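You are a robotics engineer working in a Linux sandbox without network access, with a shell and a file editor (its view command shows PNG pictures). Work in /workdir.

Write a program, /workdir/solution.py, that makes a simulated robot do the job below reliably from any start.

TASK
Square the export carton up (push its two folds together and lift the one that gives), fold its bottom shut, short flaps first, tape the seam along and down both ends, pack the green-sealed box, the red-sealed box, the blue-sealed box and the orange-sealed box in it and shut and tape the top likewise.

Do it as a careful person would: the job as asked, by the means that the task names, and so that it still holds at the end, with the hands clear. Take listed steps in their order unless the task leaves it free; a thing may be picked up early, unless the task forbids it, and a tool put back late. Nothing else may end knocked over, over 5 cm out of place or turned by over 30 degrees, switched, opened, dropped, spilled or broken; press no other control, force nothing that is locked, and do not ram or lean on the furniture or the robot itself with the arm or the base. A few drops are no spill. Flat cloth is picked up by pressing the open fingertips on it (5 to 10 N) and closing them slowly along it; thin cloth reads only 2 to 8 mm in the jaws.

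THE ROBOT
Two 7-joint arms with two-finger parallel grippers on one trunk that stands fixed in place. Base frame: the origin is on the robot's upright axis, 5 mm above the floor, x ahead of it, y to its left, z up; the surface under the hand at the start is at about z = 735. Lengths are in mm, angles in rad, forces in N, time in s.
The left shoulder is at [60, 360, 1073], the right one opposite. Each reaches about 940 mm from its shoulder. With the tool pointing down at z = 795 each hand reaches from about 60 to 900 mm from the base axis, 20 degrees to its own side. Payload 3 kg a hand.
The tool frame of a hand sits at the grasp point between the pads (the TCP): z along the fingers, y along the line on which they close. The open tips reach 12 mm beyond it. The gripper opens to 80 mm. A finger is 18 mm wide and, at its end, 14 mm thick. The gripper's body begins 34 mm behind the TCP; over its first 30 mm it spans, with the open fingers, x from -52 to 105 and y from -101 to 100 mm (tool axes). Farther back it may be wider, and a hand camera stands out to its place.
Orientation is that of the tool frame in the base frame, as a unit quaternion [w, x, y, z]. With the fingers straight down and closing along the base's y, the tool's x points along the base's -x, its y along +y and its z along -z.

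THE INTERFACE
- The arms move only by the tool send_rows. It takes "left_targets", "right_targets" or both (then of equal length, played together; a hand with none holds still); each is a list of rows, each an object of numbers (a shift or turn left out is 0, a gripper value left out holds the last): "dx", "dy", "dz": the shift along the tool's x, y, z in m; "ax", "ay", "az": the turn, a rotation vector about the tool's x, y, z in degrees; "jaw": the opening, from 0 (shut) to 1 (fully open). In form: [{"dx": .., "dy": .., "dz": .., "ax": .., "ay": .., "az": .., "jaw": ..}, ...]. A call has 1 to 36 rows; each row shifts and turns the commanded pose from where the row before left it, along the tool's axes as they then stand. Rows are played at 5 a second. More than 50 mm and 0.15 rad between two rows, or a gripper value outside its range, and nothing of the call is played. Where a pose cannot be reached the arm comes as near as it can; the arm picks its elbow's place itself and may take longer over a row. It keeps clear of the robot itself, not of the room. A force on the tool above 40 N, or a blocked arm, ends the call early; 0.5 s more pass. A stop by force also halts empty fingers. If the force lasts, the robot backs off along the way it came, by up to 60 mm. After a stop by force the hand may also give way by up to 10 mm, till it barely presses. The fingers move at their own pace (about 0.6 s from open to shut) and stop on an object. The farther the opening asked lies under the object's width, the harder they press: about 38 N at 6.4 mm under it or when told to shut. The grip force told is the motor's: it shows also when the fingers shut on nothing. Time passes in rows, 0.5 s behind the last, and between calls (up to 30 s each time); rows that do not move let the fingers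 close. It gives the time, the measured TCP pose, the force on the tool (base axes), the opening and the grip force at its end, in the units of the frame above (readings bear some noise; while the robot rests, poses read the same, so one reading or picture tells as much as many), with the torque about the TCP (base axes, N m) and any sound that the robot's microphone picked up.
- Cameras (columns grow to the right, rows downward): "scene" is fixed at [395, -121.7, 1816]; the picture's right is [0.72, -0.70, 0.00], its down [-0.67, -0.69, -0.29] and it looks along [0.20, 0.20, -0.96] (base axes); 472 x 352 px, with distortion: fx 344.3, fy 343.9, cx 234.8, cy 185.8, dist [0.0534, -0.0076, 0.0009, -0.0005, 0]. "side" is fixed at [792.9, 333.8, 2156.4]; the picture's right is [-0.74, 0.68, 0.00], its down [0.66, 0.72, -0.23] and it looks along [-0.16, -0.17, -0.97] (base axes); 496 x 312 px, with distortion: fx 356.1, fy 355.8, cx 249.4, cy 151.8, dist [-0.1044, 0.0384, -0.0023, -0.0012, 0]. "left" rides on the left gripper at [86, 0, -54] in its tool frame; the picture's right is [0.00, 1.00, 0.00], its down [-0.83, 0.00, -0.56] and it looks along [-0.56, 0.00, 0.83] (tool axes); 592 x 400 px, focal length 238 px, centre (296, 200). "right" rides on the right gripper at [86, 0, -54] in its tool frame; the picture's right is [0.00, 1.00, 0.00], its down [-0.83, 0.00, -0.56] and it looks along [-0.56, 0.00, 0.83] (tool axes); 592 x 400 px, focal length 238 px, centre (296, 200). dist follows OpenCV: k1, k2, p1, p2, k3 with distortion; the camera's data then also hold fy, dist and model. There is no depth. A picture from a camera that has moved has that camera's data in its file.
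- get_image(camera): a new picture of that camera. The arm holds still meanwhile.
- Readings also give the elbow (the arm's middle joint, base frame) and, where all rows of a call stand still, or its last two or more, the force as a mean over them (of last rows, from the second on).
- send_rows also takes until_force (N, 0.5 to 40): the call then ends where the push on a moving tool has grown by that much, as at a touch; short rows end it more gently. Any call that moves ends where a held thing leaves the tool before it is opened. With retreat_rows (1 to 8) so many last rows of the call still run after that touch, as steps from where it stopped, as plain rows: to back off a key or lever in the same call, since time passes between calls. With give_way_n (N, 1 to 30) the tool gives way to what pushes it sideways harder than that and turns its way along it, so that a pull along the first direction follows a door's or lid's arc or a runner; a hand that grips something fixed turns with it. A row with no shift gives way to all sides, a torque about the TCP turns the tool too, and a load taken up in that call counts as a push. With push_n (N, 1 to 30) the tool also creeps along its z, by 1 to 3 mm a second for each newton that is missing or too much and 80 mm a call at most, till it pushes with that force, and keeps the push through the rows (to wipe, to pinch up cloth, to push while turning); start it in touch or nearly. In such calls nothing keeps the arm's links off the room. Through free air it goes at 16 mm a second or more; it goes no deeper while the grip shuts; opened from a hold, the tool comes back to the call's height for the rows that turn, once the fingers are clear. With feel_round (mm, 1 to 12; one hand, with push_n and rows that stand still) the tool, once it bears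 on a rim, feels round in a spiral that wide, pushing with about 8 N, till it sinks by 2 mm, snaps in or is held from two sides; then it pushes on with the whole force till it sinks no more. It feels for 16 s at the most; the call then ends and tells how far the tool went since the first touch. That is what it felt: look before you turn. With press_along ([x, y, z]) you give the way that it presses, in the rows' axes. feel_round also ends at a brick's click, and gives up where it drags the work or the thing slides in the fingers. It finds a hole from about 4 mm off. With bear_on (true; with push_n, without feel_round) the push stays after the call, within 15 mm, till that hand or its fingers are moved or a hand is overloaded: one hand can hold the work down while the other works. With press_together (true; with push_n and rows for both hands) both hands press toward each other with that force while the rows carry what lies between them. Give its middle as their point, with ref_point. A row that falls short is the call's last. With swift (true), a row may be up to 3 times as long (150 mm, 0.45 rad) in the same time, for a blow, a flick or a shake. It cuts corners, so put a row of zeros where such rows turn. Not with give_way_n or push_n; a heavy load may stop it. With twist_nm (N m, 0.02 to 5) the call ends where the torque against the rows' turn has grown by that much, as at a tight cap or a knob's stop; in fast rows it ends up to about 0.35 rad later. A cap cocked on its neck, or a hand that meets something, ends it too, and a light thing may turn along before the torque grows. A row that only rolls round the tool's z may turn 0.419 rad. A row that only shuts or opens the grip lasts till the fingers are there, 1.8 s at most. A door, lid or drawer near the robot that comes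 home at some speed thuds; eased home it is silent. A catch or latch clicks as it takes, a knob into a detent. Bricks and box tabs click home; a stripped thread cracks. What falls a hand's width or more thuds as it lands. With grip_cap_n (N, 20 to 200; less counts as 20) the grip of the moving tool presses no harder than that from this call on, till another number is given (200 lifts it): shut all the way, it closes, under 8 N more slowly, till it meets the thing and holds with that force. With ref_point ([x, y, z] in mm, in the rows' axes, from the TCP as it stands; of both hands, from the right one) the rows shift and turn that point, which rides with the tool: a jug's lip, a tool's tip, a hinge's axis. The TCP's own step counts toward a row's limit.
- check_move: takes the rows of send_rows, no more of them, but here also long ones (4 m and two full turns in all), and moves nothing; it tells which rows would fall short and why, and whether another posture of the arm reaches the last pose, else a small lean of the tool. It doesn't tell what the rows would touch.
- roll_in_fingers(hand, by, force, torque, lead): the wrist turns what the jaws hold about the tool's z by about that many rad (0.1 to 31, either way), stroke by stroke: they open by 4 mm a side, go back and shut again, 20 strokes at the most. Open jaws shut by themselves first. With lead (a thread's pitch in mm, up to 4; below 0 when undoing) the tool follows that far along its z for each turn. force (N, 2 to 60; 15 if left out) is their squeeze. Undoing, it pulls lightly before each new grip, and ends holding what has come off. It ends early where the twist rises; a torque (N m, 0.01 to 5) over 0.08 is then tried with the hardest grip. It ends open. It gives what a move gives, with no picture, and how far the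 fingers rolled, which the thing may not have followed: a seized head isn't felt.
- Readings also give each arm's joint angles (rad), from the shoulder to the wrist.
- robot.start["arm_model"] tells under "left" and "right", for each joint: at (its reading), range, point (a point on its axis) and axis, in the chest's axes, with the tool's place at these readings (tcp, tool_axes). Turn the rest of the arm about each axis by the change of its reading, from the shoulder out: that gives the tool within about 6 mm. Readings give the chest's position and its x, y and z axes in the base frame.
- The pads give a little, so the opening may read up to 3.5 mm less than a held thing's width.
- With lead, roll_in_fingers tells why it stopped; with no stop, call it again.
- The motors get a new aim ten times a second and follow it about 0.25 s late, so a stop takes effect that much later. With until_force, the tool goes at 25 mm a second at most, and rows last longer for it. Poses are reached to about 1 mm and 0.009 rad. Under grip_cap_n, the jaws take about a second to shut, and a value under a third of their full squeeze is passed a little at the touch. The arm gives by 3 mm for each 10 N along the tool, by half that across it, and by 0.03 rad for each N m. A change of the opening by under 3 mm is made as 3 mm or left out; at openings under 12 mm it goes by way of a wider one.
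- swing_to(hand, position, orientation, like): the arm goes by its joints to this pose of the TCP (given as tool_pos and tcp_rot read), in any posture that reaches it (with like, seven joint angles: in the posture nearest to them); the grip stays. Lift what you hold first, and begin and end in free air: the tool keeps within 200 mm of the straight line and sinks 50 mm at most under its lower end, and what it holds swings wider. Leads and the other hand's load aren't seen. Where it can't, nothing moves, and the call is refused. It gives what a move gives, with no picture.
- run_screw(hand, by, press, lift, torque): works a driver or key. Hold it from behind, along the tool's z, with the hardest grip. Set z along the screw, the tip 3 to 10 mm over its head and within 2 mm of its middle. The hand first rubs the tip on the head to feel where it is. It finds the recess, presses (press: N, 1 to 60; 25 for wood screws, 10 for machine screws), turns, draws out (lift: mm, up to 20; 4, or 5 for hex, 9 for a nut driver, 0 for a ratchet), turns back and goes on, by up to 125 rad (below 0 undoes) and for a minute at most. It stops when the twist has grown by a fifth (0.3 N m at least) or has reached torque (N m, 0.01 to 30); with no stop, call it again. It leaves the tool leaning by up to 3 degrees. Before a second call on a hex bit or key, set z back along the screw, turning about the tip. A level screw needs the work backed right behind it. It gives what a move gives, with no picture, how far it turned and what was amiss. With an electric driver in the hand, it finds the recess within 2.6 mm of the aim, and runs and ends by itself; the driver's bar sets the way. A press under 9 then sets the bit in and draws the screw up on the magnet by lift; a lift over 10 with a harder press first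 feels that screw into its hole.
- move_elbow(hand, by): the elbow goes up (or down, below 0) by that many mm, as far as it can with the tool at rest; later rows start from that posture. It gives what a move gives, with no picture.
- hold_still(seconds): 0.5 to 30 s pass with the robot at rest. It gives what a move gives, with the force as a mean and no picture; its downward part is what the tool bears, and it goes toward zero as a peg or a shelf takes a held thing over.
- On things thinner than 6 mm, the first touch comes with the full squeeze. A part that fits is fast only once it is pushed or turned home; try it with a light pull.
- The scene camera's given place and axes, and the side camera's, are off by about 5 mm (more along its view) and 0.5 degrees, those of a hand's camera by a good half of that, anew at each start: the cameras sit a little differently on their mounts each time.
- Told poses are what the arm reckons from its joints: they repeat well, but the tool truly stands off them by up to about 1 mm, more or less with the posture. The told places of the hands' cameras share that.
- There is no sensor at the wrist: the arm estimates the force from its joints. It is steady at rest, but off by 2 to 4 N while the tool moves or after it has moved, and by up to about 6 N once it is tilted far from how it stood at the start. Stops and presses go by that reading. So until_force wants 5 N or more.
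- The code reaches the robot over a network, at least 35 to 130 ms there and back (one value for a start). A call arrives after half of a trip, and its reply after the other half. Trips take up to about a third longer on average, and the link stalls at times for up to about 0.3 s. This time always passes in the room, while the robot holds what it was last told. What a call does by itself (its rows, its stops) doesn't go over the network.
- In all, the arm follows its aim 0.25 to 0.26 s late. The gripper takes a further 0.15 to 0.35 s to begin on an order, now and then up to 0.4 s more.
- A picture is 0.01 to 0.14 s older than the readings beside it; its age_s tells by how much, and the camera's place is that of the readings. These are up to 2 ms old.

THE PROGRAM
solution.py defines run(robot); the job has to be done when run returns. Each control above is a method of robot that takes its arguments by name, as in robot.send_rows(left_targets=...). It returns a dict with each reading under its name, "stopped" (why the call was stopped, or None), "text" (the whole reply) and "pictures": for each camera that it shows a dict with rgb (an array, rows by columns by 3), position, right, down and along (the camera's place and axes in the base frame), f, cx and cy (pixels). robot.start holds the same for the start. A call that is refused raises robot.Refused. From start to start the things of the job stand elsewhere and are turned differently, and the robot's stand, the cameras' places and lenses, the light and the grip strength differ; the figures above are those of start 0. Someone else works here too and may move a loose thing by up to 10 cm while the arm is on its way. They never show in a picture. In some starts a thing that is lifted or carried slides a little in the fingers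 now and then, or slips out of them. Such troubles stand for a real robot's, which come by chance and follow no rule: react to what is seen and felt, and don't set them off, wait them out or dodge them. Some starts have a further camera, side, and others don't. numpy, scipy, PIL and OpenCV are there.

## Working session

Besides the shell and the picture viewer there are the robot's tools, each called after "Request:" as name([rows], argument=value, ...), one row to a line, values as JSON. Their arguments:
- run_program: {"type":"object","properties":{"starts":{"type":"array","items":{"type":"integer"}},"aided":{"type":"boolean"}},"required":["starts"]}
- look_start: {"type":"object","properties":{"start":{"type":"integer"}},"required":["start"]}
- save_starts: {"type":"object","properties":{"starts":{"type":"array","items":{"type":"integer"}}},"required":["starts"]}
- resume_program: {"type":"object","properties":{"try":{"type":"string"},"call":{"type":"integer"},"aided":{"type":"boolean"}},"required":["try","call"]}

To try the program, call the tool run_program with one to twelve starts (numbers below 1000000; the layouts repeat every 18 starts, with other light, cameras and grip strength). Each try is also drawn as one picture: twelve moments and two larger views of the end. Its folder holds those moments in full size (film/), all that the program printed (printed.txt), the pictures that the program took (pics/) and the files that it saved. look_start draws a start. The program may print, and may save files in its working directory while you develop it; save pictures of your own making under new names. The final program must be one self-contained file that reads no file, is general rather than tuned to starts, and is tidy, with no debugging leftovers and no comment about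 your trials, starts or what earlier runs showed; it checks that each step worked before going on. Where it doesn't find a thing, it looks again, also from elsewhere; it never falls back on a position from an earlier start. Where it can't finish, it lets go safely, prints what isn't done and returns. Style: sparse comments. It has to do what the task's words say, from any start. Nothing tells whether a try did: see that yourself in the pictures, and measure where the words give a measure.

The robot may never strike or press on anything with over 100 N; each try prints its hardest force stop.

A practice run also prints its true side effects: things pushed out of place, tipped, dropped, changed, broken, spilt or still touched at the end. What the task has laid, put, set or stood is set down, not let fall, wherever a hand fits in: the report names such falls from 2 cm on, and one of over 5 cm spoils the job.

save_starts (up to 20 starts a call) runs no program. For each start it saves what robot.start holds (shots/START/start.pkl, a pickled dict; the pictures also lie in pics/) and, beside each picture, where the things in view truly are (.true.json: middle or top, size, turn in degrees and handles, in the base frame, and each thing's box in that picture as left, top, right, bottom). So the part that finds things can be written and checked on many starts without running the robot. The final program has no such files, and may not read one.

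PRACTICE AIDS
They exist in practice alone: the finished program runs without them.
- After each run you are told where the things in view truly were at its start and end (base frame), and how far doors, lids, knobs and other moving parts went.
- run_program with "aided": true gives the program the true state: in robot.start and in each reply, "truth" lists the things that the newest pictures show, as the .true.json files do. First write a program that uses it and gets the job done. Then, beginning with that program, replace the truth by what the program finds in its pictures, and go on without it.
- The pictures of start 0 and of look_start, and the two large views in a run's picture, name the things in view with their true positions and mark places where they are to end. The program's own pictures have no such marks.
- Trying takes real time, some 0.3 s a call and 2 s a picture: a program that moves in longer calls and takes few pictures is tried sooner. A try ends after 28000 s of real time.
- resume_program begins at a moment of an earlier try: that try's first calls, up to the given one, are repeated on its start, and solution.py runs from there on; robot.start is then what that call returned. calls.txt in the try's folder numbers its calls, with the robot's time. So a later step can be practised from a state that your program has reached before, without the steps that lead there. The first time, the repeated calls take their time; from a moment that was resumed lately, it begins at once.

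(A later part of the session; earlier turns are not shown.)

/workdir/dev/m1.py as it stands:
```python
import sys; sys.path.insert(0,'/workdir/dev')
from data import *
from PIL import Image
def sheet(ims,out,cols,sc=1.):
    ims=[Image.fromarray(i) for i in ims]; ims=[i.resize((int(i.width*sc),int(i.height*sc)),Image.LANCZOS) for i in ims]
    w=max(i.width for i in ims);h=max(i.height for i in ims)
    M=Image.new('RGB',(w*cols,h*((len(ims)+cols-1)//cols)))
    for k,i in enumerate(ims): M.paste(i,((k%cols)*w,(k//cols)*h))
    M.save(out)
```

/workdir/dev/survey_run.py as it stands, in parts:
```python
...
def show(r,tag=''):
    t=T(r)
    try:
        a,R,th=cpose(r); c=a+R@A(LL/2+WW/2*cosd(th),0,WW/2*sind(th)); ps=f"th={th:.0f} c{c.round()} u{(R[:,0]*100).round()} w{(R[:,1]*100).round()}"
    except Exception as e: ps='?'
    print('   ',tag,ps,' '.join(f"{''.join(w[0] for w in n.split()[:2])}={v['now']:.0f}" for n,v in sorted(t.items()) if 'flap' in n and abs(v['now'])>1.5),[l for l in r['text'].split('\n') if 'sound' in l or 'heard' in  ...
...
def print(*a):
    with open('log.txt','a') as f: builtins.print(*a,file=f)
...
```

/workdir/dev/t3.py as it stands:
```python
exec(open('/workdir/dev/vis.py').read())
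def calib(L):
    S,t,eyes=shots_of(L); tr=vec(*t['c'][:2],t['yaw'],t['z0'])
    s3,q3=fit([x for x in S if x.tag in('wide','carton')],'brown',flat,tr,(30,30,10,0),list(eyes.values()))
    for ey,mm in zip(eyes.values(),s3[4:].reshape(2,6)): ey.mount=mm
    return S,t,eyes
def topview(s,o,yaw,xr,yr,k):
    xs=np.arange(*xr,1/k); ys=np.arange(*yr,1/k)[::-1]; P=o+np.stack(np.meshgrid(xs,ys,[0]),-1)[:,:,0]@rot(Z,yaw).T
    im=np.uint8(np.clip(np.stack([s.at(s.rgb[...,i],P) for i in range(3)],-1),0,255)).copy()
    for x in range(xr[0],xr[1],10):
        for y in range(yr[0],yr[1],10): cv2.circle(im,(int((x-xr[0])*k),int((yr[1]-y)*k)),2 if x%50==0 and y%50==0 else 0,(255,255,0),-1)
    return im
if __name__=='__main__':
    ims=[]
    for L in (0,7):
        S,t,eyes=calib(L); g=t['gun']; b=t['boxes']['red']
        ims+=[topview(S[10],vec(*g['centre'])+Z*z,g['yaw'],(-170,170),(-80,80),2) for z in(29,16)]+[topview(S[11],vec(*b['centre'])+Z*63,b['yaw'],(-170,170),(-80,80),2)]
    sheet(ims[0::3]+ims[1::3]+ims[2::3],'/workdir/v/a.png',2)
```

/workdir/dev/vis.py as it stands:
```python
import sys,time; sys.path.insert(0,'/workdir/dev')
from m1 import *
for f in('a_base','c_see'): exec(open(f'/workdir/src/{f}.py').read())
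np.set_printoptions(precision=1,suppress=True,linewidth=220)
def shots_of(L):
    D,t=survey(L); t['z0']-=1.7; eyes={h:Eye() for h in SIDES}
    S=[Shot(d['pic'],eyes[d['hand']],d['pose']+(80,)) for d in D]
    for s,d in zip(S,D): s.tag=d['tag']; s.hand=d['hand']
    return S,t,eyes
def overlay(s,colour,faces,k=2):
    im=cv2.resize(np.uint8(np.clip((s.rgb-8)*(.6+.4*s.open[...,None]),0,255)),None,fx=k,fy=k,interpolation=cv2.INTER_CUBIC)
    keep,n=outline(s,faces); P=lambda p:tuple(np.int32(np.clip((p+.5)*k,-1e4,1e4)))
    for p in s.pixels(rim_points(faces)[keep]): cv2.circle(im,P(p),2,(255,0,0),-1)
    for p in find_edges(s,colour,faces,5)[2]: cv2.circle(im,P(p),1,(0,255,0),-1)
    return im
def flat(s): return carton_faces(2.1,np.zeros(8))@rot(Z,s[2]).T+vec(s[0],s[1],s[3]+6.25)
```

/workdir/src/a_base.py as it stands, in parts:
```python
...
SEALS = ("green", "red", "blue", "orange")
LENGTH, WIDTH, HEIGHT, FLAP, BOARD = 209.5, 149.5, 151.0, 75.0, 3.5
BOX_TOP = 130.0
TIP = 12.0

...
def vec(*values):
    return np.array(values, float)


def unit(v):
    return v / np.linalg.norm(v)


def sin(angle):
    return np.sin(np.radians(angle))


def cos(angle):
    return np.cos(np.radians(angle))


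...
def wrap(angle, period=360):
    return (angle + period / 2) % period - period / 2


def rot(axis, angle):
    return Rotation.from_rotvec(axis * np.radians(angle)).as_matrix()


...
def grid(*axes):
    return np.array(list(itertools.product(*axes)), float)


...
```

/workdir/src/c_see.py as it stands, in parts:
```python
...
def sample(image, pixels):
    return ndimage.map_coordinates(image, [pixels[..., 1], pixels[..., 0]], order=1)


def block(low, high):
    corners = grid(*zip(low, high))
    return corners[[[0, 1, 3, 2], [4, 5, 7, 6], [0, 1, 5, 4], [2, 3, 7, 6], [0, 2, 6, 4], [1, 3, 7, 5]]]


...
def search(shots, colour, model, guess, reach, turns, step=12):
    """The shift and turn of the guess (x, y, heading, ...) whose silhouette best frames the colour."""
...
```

View /workdir/v/a.png

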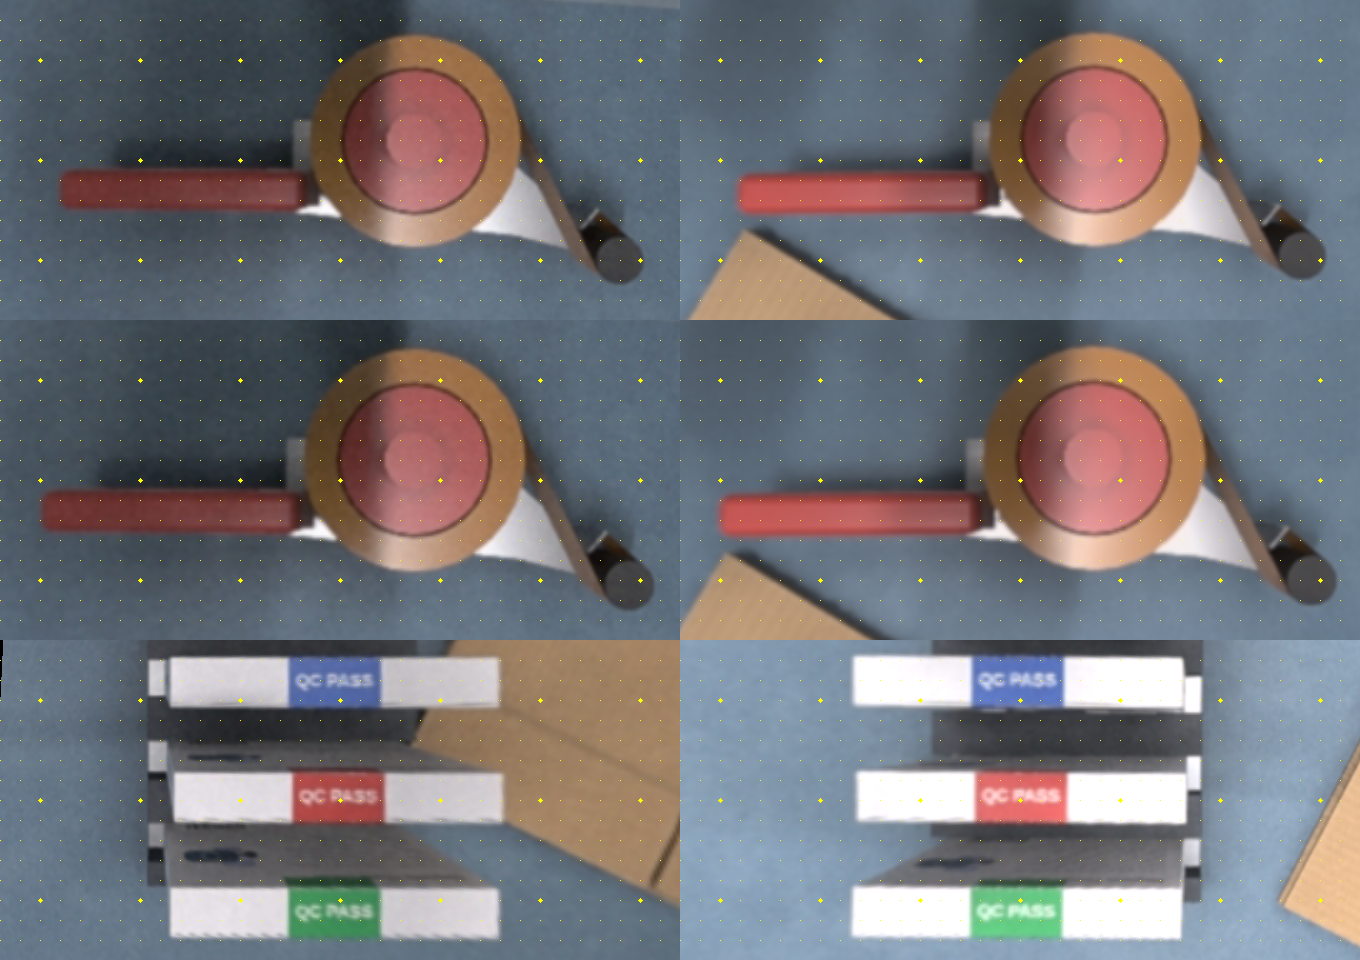

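```bash
cd /workdir && cat > src/d_find.py <<'E'
def gun_faces():
    """The red parts of the tape gun: the hub of the roll and the handle."""
    ring = np.array([HUB + 37 * vec(cos(a), sin(a), 0) for a in range(0, 360, 18)])
    hub = [ring[[i, i + 1, 18 - i, 19 - i]] for i in range(9)]
    return np.r_[hub, block((-152, -26, -14), (-22, -6, 14))]


def slot_depth(shots, state):
    """How dark the slots are that a flat carton in this state would show."""
    lines = grid(np.arange(-12, 13) + (WIDTH - LENGTH) / 2, np.r_[-140:-84:5, 85:141:5], (11,))
    lines = (lines @ rot(Z, state[2]).T + state[[0, 1, 3]]).reshape(25, 2, -1, 3)
    across = np.array([shot.at(shot.light, lines).mean(axis=2) for shot in shots])
    brown = np.array([shot.at(shot.masks["brown"] * shot.open, lines).mean(axis=(0, 2)) for shot in shots])
    return ((np.minimum(across[:, :-10], across[:, 10:]) - across[:, 5:-5]).max(axis=1) * (brown > 0.8)).sum()


def seal_mask(shot, seal):
    tint = {"green": shot.green / 0.4, "red": shot.green / -0.3, "blue": (shot.warm + 0.3) / -0.3,
            "orange": (shot.warm - 2 * abs(shot.green)) / 0.7}[seal]
    return np.clip(tint, 0, 1) * shot.open


def find_box(shots, seal, near, reach, headings=range(0, 180, 10)):
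    """Middle of the box's top, its heading and how well it matches (0 to 1)."""
    spots = grid(np.arange(-77.5, 78, 5), np.arange(-17.5, 18, 5), (0,))
    top, middle = abs(spots[:, 1]) < 12, abs(spots[:, 0]) < 25
    spots[:, 1] *= 1.25
    tints = [seal_mask(shot, seal) for shot in shots]
    whites = [np.clip(1.3 - (abs(shot.warm) + abs(shot.green)) * 4, 0, 1) * shot.open for shot in shots]

    def best(places, turns):
        found = []
        for turn in turns:
            points, score = places[:, None] + spots @ rot(Z, turn).T, 0
            for shot, tint, white in zip(shots, tints, whites):
                pixels = shot.pixels(points)
                ends, sides = pixels[:, top & ~middle], pixels[:, ~top & ~middle]
                contrast = sample(shot.light, ends).mean(axis=1) - sample(shot.light, sides).mean(axis=1)
                score = score + (sample(tint, pixels[:, top & middle]).mean(axis=1) * sample(white, ends).mean(axis=1)
                                 * np.tanh(np.maximum(contrast + 0.1, 0) * 2))
            found.append((places[score.argmax()], turn, score.max() / len(shots)))
        return max(found, key=lambda entry: entry[2])

    steps = np.arange(-reach, reach + 1, 6)
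    places = near + grid(steps, steps, (0,))
    tinted = sum(shot.at(cv2.blur(tint, (5, 5)), places) for shot, tint in zip(shots, tints))
    place, turn, score = best(places[np.argsort(-tinted)[:300]], headings)
    for step in (2.5, 1, 0.4):
        steps = np.arange(-2, 3) * step
        place, turn, score = best(place + grid(steps, steps, (0,)), turn + steps)
    return place, turn, score


E
sed -i 's/^TIP = 12.0/TIP = 12.0\nHUB = np.array([37.0, 9.5, 29.0])/' src/a_base.py; sed -i "s/('a_base','c_see')/('a_base','c_see','d_find')/" dev/vis.py
cat > dev/t4.py <<'E'
__name__='x'; exec(open('/workdir/dev/t3.py').read())
for L in range(18):
    S,t,eyes=calib(L); z0=t['z0']; tr=vec(*t['c'][:2],t['yaw'],z0); o=f"{L} slot {slot_depth(S[:2],tr):.2f} {slot_depth(S[:2],tr+vec(0,0,180,0)):.2f}"
    gm=lambda s:gun_faces()@rot(Z,s[2]).T+vec(s[0],s[1],z0+29)
    t0=time.time(); g=search(S[:2],'red',gm,(650,500,0),260,range(-45,46,9),10); g,q=fit(S[:2],'red',gm,g,(20,20,10))
    if t['gun']:
        gt=vec(*t['gun']['centre'][:2],t['gun']['yaw']); o+=f' gun {(g-gt)@rot(Z,gt[2])} {q:.2f} {time.time()-t0:.1f}s'
        if len(S)>10: g,q=fit(S[10:11],'red',gm,g,(20,20,10)); o+=f' {(g-gt)@rot(Z,gt[2])} {q:.2f}'
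    print(o); o='    '; near=vec(650,-150,z0+130); reach=350; t0=time.time()
    for n in SEALS:
        b=t['boxes'][n]; p,a,q=find_box(S[:2],n,near,reach); e=lambda:np.r_[((p-b['centre'])@rot(Z,b['yaw']))[:2],wrap(a-b['yaw'],180)]
        if n=='green': near,reach=p,200
        o+=f' {n[0]} {np.linalg.norm(e()):.0f} {q:.2f}'
        if len(S)>10: p,a,q=find_box(S[11:12],n,p,110); o+=f' {e()} {q:.2f}'
    print(o,f'{time.time()-t0:.1f}s')
E
python3 dev/t4.py
```

```text
0 slot 1.28 0.02 gun [-0.2 -1.1  0.3] 0.70 0.9s [-0.2 -1.4 -0.3] 0.49
     g 3 0.69 [-0.7  2.  -0.1] 0.82 r 2 0.69 [-0.7  1.5 -0.5] 0.87 b 4 0.55 [ 1.5 -0.5  0.9] 0.72 o 1 0.47 [ 0.9 -0.1  1.5] 0.76 1.6s
1 slot 1.31 0.02 gun [ 0.6 -1.6 -0.3] 0.53 0.8s [-0.6 -1.2  0.3] 0.48
     g 172 0.07 [ 1.2 82.7 27.1] 0.03 r 1 0.48 [-0.6  1.  -0.4] 0.83 b 3 0.50 [ 3.  -0.3  0.4] 0.68 o 2 0.54 [ 2.6 -0.9  0. ] 0.72 1.6s
2 slot 2.15 0.02 gun [ 1.4 -1.6 -0.8] 0.62 0.9s [-1.6 -1.6  0. ] 0.57
     g 2 0.39 [-1.2  1.3  0. ] 0.78 r 1 0.41 [-0.2 -0.2  1. ] 0.83 b 2 0.34 [-3.3 -0.1 -1. ] 0.69 o 0 0.49 [0.  0.4 0. ] 0.80 1.7s
3 slot 2.39 0.02 gun [ 0.5 -0.9 -0.3] 0.62 0.8s [-1.  -0.7  0.3] 0.57
     g 2 0.40 [1.  0.3 0.9] 0.75 r 3 0.46 [ 1.2  1.6 -0.6] 0.86 b 3 0.62 [ 0.7  1.2 -0.8] 0.75 o 1 0.65 [ 0.3  1.3 -0.4] 0.85 1.5s
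4 slot 1.50 -0.01 gun [-1.  -1.7  0.2] 0.58 0.8s [-1.1 -0.7  0.2] 0.55
     g 632 0.05 [-212.1  596.3  -41.8] 0.00 r 491 0.07 [-288.6  439.1  -41.8] 0.00 b 323 0.01 [-271.4  270.8  -41.8] 0.00 o 377 0.10 [-224.9  332.7  -41.8] 0.00 1.4s
5 slot 1.32 0.01 gun [-0.5 -0.9  1.1] 0.63 0.9s [-1.1  1.2  1.1] 0.47
     g 2 0.68 [0.3 2.5 0.1] 0.82 r 3 0.76 [-0.4  1.5  0.9] 0.88 b 1 0.36 [ 1.7 -0.7  0.5] 0.70 o 1 0.34 [-1.2  0.3 -0.9] 0.69 1.5s
6 slot 1.45 -0.00 gun [-2.9 -3.  -0.2] 0.56 0.9s [-2.   0.   0.6] 0.61
     g 2 0.26 [-0.   1.5  0. ] 0.74 r 2 0.37 [ 0.3  1.9 -0.4] 0.84 b 3 0.31 [-3.2  2.7 -0.1] 0.73 o 2 0.37 [-0.5  1.3 -1.6] 0.80 1.6s
7 slot 1.47 0.02 gun [-0.9 -0.9  0.4] 0.59 0.8s [-0.5 -0.8  0.6] 0.58
     g 58 0.10 [ 0.9  2.2 -0.5] 0.77 r 2 0.40 [ 0.4  1.9 -0.5] 0.84 b 2 0.33 [2.9 0.1 0.1] 0.71 o 2 0.38 [-0.2  1.8 -0.5] 0.75 1.7s
8 slot 1.12 0.02 gun [0.4 2.4 3.3] 0.75 0.9s [-0.2 -1.   0.6] 0.58
     g 1 0.79 [-0.5 -0.5 -0.1] 0.75 r 1 0.81 [-1.2 -0.1 -0.1] 0.80 b 7 0.57 [-2.4 -1.7  0.5] 0.69 o 351 0.12 [-128.5 -442.8  -83.1] 0.31 1.7s
9 slot 1.82 0.02 gun [ 0.2 -1.9  0.3] 0.77 0.8s
     g 1 0.56 r 2 0.66 b 3 0.64 o 40 0.38 1.0s
10 slot 1.66 0.01
     g 2 0.52 r 3 0.57 b 4 0.42 o 53 0.25 1.0s
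11 slot 2.10 0.01 gun [-0.3 -3.4  0.5] 0.56 0.8s [ 0.4 -0.8  0.7] 0.52
     g 2 0.75 [ 0.1  1.2 -0.4] 0.76 r 1 0.79 [ 0.6  2.  -0.4] 0.85 b 3 0.50 [ 2.6 -0.7  0.6] 0.72 o 2 0.32 [ 1.2 -0.5  0.4] 0.73 1.7s
12 slot 1.30 0.00 gun [-0.2 -2.9 -0.7] 0.66 0.8s [-1.3 -0.2  0.5] 0.55
     g 4 0.78 [ 0.1  0.5 -0.5] 0.79 r 1 0.77 [ 0.7  0.9 -0.5] 0.87 b 2 0.59 [1.7 1.2 0.9] 0.74 o 1 0.50 [ 1.6  1.3 -0.5] 0.79 1.6s
13 slot 2.22 0.02 gun [-3.1  0.8  1. ] 0.62 0.9s [-2.3 -0.3  0.8] 0.72
     g 2 0.31 [-0.   1.1 -0.8] 0.70 r 5 0.55 [ 0.3  2.2 -0.6] 0.90 b 2 0.67 [-3.4  1.9  1. ] 0.69 o 1 0.77 [0.5 1.4 1. ] 0.70 1.6s
14 slot 1.12 0.02 gun [-0.7 -2.1 -0.3] 0.68 0.8s [0.4 0.6 0.5] 0.57
     g 172 0.05 [-106.3  205.4  -42.6] 0.02 r 61 0.23 [ 1.2 -0.  -0.8] 0.80 b 3 0.66 [ 1.5 -1.3 -0.2] 0.70 o 1 0.73 [ 1.3 -1.3  0. ] 0.73 1.6s
15 slot 0.96 0.01 gun [-0.7 -0.9  0.7] 0.58 0.8s [-0.4 -2.   0.4] 0.54
     g 5 0.67 [ 0.5  0.3 -0.4] 0.82 r 1 0.42 [-0.4  0.3 -0.4] 0.88 b 2 0.35 [-2.4 -1.3 -0.9] 0.65 o 1 0.37 [-0.4 -1.  -0.6] 0.75 1.6s
16 slot 1.28 0.01 gun [-0.4 -0.6  0. ] 0.65 0.8s [-1.  -1.8  0.3] 0.55
     g 1 0.39 [ 0.7  0.9 -0.4] 0.75 r 2 0.41 [ 0.  -1.2  1. ] 0.81 b 4 0.61 [0.6 0.1 0. ] 0.71 o 1 0.83 [ 0.2 -0.1  0. ] 0.80 1.6s
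17 slot 1.24 0.01 gun [-2.1 -1.8  0.8] 0.52 0.8s [ 0.1 -0.3  1. ] 0.79
     g 2 0.43 [ 0.7 -0.9  0. ] 0.75 r 1 0.40 [-0.7 -0.7  0.4] 0.83 b 3 0.34 [ 1.7 -2.1 -0.8] 0.69 o 2 0.35 [-2.5 -1.8 -0.4] 0.63 1.6s
```

```bash
cd /workdir && cat > dev/t5.py <<'E'
__name__='x'; exec(open('/workdir/dev/t3.py').read())
O=[];B=[]
for L in range(18):
    if L in(9,10): continue
    S,t,eyes=calib(L); z0=t['z0']; gt=vec(*t['gun']['centre'][:2],t['gun']['yaw'])
    def m(s):
        ring = np.array([s[:3] + s[3] * vec(cos(a), sin(a), 0) for a in range(0, 360, 18)])
        return np.r_[[ring[[i, i + 1, 18 - i, 19 - i]] for i in range(9)], block(s[4:7],s[7:10])]@rot(Z,gt[2]).T+vec(*gt[:2],z0+29)
    C=[s for s in S if s.tag not in('fwd','boxes')]
    s,q=fit(C,'red',m,vec(37,9,29,37,-152,-26,-14,-22,-6,14),np.full(10,5.)); O.append(np.r_[s,q*100])
    if L==3: sheet([overlay(x,'red',m(s),2) for x in (S[10],S[4])],'/workdir/v/a.png',2,.8)
    x=S[11]
    for n,b in t['boxes'].items():
        m2=lambda s:np.array([block((k*23,-12.5,0),(k*82.5,12.5,0))[4] for k in(1,-1)])@rot(Z,s[2]).T+vec(s[0],s[1],z0+130)
        g=vec(*b['centre'][:2],b['yaw']); low=x.rgb.min(axis=2); x.masks['white']=np.clip(low/np.median(x.at(low,m2(g).mean(1)))*2-1,0,1)
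        s,q=fit([x],'white',m2,g+vec(2,2,1),(5,5,3)); d=np.r_[s[:2]-g[:2],0]; B.append([d@x.axes[:,0],d@unit(x.axes[:,1]*FLAT),s[2]-g[2],q*100])
    print(L,*np.array(B[-4:]))
print(np.mean(O,0),np.std(O,0)); print(np.mean(B,0),np.std(B,0))
E
python3 dev/t5.py
```

```text
0 [ 0.9 -0.3 -0.1 89.3] [ 0.5 -0.6 -0.1 98.2] [ 0.4 -0.4 -0.1 91.1] [ 0.1 -0.2  0.  94.6]
1 [-1.   0.8  0.2 92.9] [-0.3 -0.8  0.1 76.8] [-0.6 -0.9  0.  73.2] [ 0.3  0.2  0.  98.2]
2 [-0.5  1.   0.  85.7] [-0.6  0.2 -0.1 94.6] [-0.5  0.7 -0.1 94.6] [ 0.4  0.9 -0.  85.7]
3 [ 1.   1.2 -0.4 73.1] [ 0.7  1.  -0.  92.9] [ 0.2  0.  -0.  94.6] [ 0.1  0.1 -0.1 89.3]
4 [-0.3  1.1 -0.3 89.3] [ 0.   0.7 -0.3 94.6] [ 0.4  0.9 -0.8 82.1] [-0.6  0.7 -0.2 85.7]
5 [-1.5 -0.1  0.4 96.4] [-1.   0.1  0.1 91.1] [-0.2  0.3  0.2 98.2] [-0.5  0.7  0.4 91.1]
6 [-0.4 -0.1 -0.1 96.4] [-1.4  0.2  0.  76.8] [-0.7  0.6  0.1 60.7] [-0.4  0.6 -0.2 64.3]
7 [ -1.2   0.1  -0.3 100. ] [-0.9 -0.5 -0.3 94.6] [-0.8 -1.2 -0.2 85.7] [-0.9  0.2 -0.3 98.2]
8 [ 0.  -0.3 -0.1 94.6] [ 0.6 -0.3 -0.  73.2] [ 0.8 -0.2 -0.3 80.4] [ 0.9  0.1 -0.2 94.6]
11 [-0.4  0.6 -0.  96.4] [-1.3  0.3  0.4 73.2] [-0.2  0.  -0.1 96.4] [ 0.1  0.  -0.  92.9]
12 [-0.1  1.3  0.1 76.8] [ 0.   0.8 -0.1 73.2] [ 0.1  1.3  0.  75. ] [ 0.2  1.  -0.2 96.4]
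13 [ 0.4 -0.1  0.  98.2] [ 1.3 -0.  -0.1 92.9] [ 0.4  0.5  0.3 75. ] [  1.2   0.    0.1 100. ]
14 [  1.    0.5  -0.3 100. ] [ 0.4 -0.7 -0.3 87.5] [-0.6 -0.8 -0.3 94.6] [ -1.1  -0.   -0.4 100. ]
15 [  0.6  -0.2  -0.4 100. ] [ 0.4 -0.1 -0.3 76.8] [ 0.6 -0.6 -0.4 66.1] [ 0.4 -0.4 -0.3 98.2]
16 [-0.2 -0.1 -0.2 96.2] [-0.7 -1.   0.1 80.4] [-0.9  0.2  0.3 75. ] [-1.   0.7  0.1 76.8]
17 [  0.3   0.7  -0.3 100. ] [ 0.5  0.1 -0.1 78.6] [ 1.1  0.  -0.1 71.4] [  1.    0.9  -0.  100. ]
[  37.     9.8   24.4   34.9 -149.5  -26.5  -14.9  -24.5   -8.7   14.9   89.6] [0.9 0.9 0.9 0.3 0.7 0.6 1.1 1.6 0.6 0.9 3.3]
[-0.1  0.2 -0.1 87.8] [ 0.7  0.6  0.2 10.6]
```

View /workdir/v/a.png

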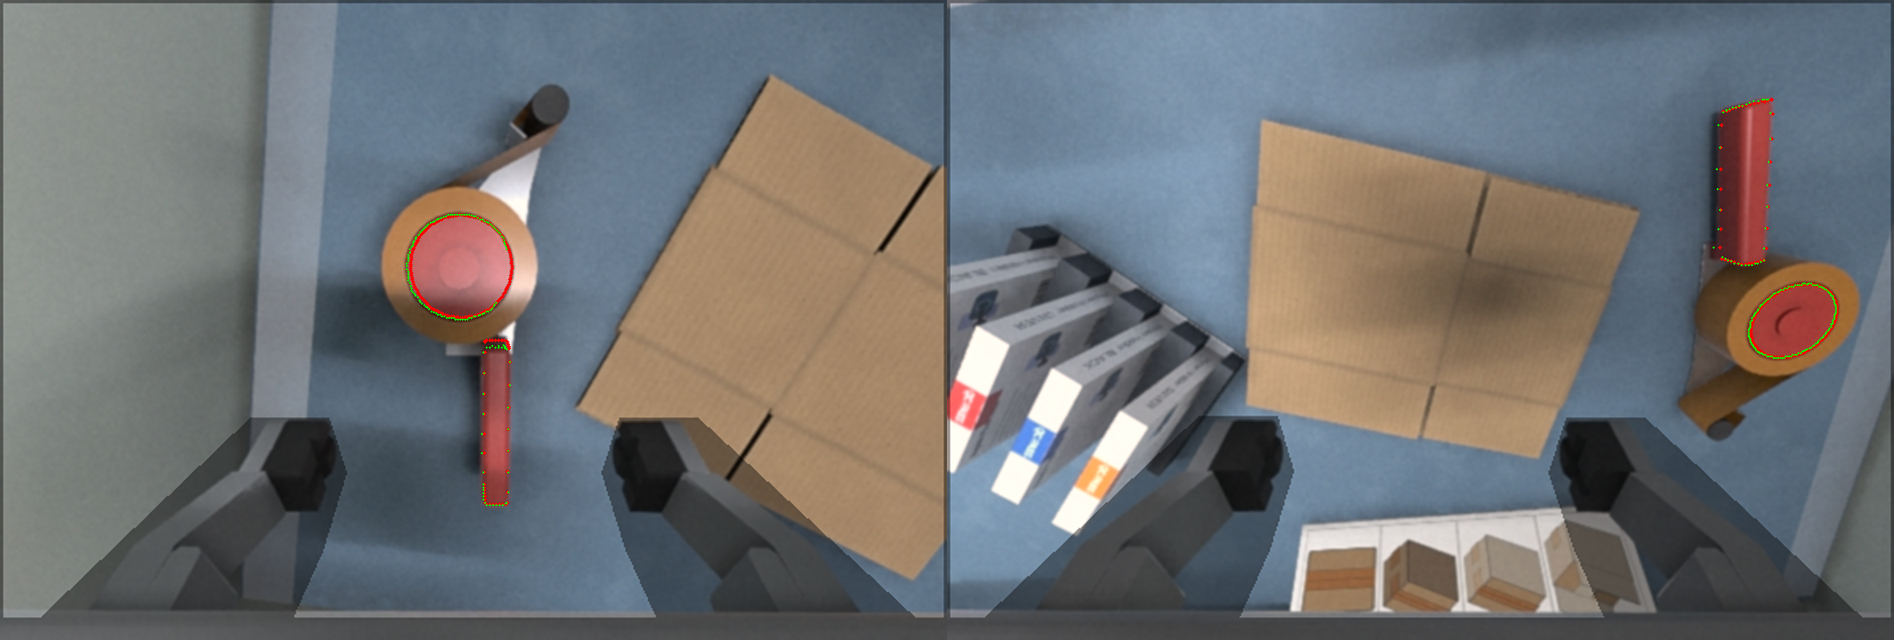

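```bash
cd /workdir && cut -c1-170 runs/038_start5/log.txt | grep -v TAPE; awk '/^def main/,0' runs/021_start5/solution.py;  awk '/^def main/,0' runs/030_start5/solution.py; awk '/^def main/,0' runs/032_start5/solution.py; awk '/^def main/,0' runs/043_start5/solution.py; awk '/^def main/,0' runs/044_start5/solution.py; awk '/^def main/,0' runs/045_start5/solution.py; tail -22 runs/021_start5/log.txt | cut -c1-120; grep -h "held thing" runs/051_start0/calls.txt
```

```text
t 248.8 l e[-1  0  0] F[0 0 1] w60.3 | r e[-1  0  0] F[-1  2  0] w59.6 
swing 250.6 left 0 [  -4.   -3.   -1.  127.   -6.   40. -161.] [  -2.   -3.   -4.  128.   -6.   40. -162.] [-0.4 -0.4  0.2] []
t 252.6 l e[0 0 0] F[0 1 1] w50.3 | r e[0 1 0] F[-2  1  3] w79.5 
t 255.6 l e[ 0 -1  0] F[ 2  0 -1] w50.3 | r e[0 0 4] F[-1  0 12] w79.2 
t 257.5 l e[ 0 -1  0] F[ 2 -1  0] w21.8 
t 260.1 l e[0 0 0] F[ 0  0 -4] w21.8 
t 269.2 l e[ 0 -1  0] F[ 4  4 -4] w21.8 
t 271.6 l e[-1 -1  0] F[ 3  2 -3] w21.8 
[  -1.5  -20.2   -0.2  152.3   59.4   98.5 -140. ] [27.9, 358.9, 1397.9]
t 274.5 l e[-1  0  0] F[-2  3 -3] w21.8  heard: rip
    -116 -70 92 [-3.5 -3.3] 21.8 -138 0.97
t 277.1 l e[-1  0  0] F[ 1  3 -5] w21.8  heard: rip
    -116 -40 92 [-0.4 -5.1] 21.8 -135 0.97
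t 279.7 l e[-1  0  0] F[ 1  4 -6] w21.8  heard: rip
    -116 -10 92 [-1.1 -5.8] 21.8 -131 0.93
    -116 -3 92 [-2.8 -3.5] 21.8 -130 0.96
t 281.9 l e[ 0 -1  1] F[ 1  1 -2] w21.8  heard: rip
    -114 2 92 [ 0.2 -1.9] 21.8 -130 0.37
    -110 6 92 [ 0.1 -3.1] 21.8 -130 0.47
    -104 7 92 [1.4 0.6] 21.8 -130 0.07
t 287.2 l e[ 0 -1  2] F[ 2  2 -1] w21.8  heard: rip, rip
    -70 7 92 [ 0.9 -1.4] 21.8 -130 0.15
t 290.1 r e[-1  0  0] F[-1  2 -1] w79.5 
t 292.1 r e[-1  1  4] F[-2  2  7] w79.5 
     th=90 c[491. 106. 890.] u[ 90. -44.   0.] w[  -0.   -0. -100.] bb=90 fb=90 lb=90 rb=90 
t 298.1 l e[0 0 2] F[2 1 5] w21.8  heard: rip, rip
    -30 7 80 [1.5 4.6] 21.8 -116 0.42
t 305.9 l e[0 0 2] F[2 2 6] w21.8  heard: rip, rip, rip
    30 7 60 [0.5 0.6] 21.8 -90 0.41
t 312.5 l e[0 0 1] F[2 2 0] w21.8  heard: rip, rip
    60 7 50 [1.2 0.4] 21.8 -76 0.43
t 316.5 l e[0 0 0] F[3 2 0] w21.8  heard: rip
    85 7 42 [ 1.4 -0.1] 21.8 -62 0.39
t 318.1 l e[-1  0  0] F[2 2 1] w21.8  heard: rip
    100 7 42 [1.  0.9] 21.8 -58 0.48
    106 6 42 [4.2 2.7] 21.8 -57 0.46
    112 2 42 [3.1 0.5] 21.8 -55 0.18
t 321.5 l e[1 0 1] F[ 9 -2  0] w21.8  heard: rip
    114 -3 42 [8.4 0. ] 21.8 -56 -0.54
    115 -10 42 [ 5.9 -2.4] 21.8 -57 -0.5
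    115 -25 42 [ 5. -3.] 21.8 -58 -0.5
t 325.9 l e[ 1  0 -1] F[ 5  1 -4] w21.8  heard: rip
    115 -40 42 [ 4.6 -3.6] 21.8 -60 -0.47
    115 -55 42 [ 5.3 -3.4] 21.8 -61 -0.38
t 329.1 l e[ 0 -1 -1] F[ 5  1 -3] w21.8  heard: rip
    115 -68 42 [ 3.9 -2.7] 21.8 -63 -0.49
     th=90 c[491. 106. 890.] u[ 90. -44.  -0.] w[   0.    0. -100.] bb=90 fb=90 lb=90 rb=90 ['heard: rip']
[  8.8  63.5   8.6  42.3  64.4 109.1 -62.5] [374.0, 299.1, 1141.0]
t 331.1 l e[0 0 0] F[ 4  0 -3] w21.8  heard: snap
    116.0 -68 48 [ 3.9 -3.4] 21.8 -73 -0.33
    116.4 -68 54 [13.   2.1] 21.8 -81 -0.44
    118.8 -68 60 [16.  6.] 22.2 -89 -0.7
    150 -55 60 [ 1.3 -4.7] 22.2 -83 0.08
t 341.9 l e[-1 -2  1] F[ 4  2 -4] w21.8 | r e[0 0 0] F[ 0  0 -1] w79.5 
     th=90 c[488. 105. 890.] u[ 91. -43.  -0.] w[  -0.   -0. -100.] bb=90 fb=90 ft=2 lb=90 rb=90 
t 351.2 l e[-3 -1  1] F[-1  0 -5] w21.8 
t 353.1 l e[-3  0  2] F[ 1  0 -3] w21.8 
t 356.3 l e[-3  0  2] F[-1  0 -3] w21.8 
t 359.1 l e[-3  0  2] F[ 0  1 -1] w50.0 
t 362.7 r e[0 0 0] F[-1  2  2] w79.5 
     th=90 c[488. 105. 890.] u[ 91. -42.   0.] w[   0.   -0. -100.] bb=90 fb=90 ft=2 lb=90 rb=90 
t 367.7 r e[0 0 0] F[0 0 2] w79.5 
     th=90 c[488. 105. 890.] u[ 91. -42.  -0.] w[  -1.   -0. -100.] bb=90 fb=90 ft=2 lb=90 rb=90 
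def main(robot,b):
    z0=739.3
    square(robot,b,z0,A(450,180,z0),-X)
    b.move(right=(A(400,-100,1100),DOWN),say=0); b.look('side')
    standup(robot,b,z0,A(530,200,0),X)
    b.look('side')
    shorts(robot,b)
def main(robot,b):
    c1,R,th=centre(b.last); p,R=b.cmd['left']
    b.move(left=[(c1+A(-30,-90,0)*k+Z*12*(k<1)+rot(Z,60*k)@(p-c1),rot(Z,60*k)@R) for k in np.linspace(0,1,13)],turn=4,step=8); show(b.last,'yawed')
    b.move(left=[(None,None,30)]*3); b.move(left=(b.cmd['left'][0]+Z*60,None)); show(b.last,'free')
    b.move(left=(A(500,350,1150),None))
    b.look('side')
    spread(robot,b)
    top,u,v=box(b)
    b.move(**both(lambda s:[(top+Z*140+s*Y*200,None),(None,frame(-Z,x=s*u))]))
    shorts(robot,b)
    b.move(**both(lambda s:[(top+Z*140+s*Y*200,None),(None,frame(-Z,x=s*v))]))
    longs(robot,b)
def main(robot,b):
    longs(robot,b)
def main(robot,b):
    top,s,v=seam(b); z0=739.3; yaw=np.degrees(np.arctan2(s[1],s[0]))
    b.move(left=(b.cmd['left'][0]+Z*150-Y*100,None),right=(top+Z*120-v*200,None))
    flip(robot,b,z0,top,yaw)
    b.look('left','right'); show(b.last)
def main(robot,b):
    z0=739.3
    top,u,v=box(b)
    for h,k in SIDE.items(): swing(b,h,(top+Z*160+k*v*140,frame(-k*v*.3-Z,x=k*v)))
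    spread(robot,b)
    b.move(left=[(top+Z*160+v*140,None),(A(500,450,1100),None)],right=[(top+Z*160-v*140,None)])
    b.look('side','scene')
    pack(robot,b,z0)
def main(robot,b):
    z0=739.3
    top,u,v=box(b)
    b.move(right=(top+Z*160-v*140,None))
    shorts2(robot,b); longs2(robot,b)
    b.look('left','right')
t 107.1 l e[-1  1  3] F[0 1 4] w3.3 
    90 th=88 c[523. 199. 891.] u[   3. -100.   -1.] w[   0.    1. -100.]  
t 112.7 l e[-1  0  3] F[1 0 2] w3.3 
    yawed th=93 c[532. 203. 890.] u[100.  -5.   0.] w[   0.   -0. -100.] bt=2 
t 114.7 l e[-1  0  3] F[ 0  0 -1] w30.3 
t 115.7 l e[-1  1  2] F[0 0 0] w30.3 
    free th=93 c[532. 203. 890.] u[100.  -5.   0.] w[   0.    0. -100.]  
t 123.5 l e[0 0 1] F[2 1 0] w0.0 | r e[0 0 0] F[1 1 0] w0.0 
t 125.5 l e[1 2 1] F[ 7  1 -1] w0.0 | r e[-1  0  0] F[-6  2 -2] w0.0 
    15 th=103 c[531. 204. 892.] u[100.  -1.  -0.] w[  -0.    1. -100.] lb=13 rb=13 
t 126.9 l e[2 2 2] F[10  2  0] w0.0 | r e[-3  0  0] F[-9  0  0] w0.0 
    30 th=105 c[532. 206. 895.] u[100.   5.   0.] w[  -0.    2. -100.] bb=-5 fb=-5 lb=26 rb=26 
t 128.3 l e[3 4 2] F[14  5 -1] w0.0 | r e[-4  0  0] F[-12  -2   0] w0.0 
    45 th=105 c[530. 208. 895.] u[99. 14. -1.] w[  -1.    4. -100.] bb=-10 fb=-10 lb=40 rb=39 
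t 129.7 l e[4 5 4] F[15  6  1] w0.0 | r e[-4 -1  1] F[-15  -5   1] w0.0 
    60 th=104 c[532. 205. 890.] u[97. 24. -0.] w[  -0.    0. -100.] bb=-14 fb=-14 lb=50 rb=49 
t 131.1 l e[5 5 7] F[15  7 10] w0.0 | r e[-5 -2  6] F[-15  -6   9] w0.0 
    75 th=101 c[533. 204. 890.] u[96. 29. -0.] w[  -0.    0. -100.] bb=-17 bt=2 fb=-17 lb=62 rb=62 
t 132.5 l e[ 8  5 16] F[20  6 28] w0.0 | r e[-8 -1 14] F[-23  -5  25] w0.0 
    90 th=100 c[533. 205. 890.] u[96. 30. -0.] w[  -0.    0. -100.] bb=-23 bt=3 fb=-23 lb=70 rb=70 
t 133.5 l e[ 8  8 32] F[3 6 7] w0.0 | r e[-4 -2 31] F[-4 -3  4] w0.0 stopped in row 3 (left hand): the force on the tool
    HALT th=95 c[535. 206. 890.] u[96. 28. -0.] w[  -0.    0. -100.] bb=-8 bt=2 fb=-9 lb=68 rb=70 
```

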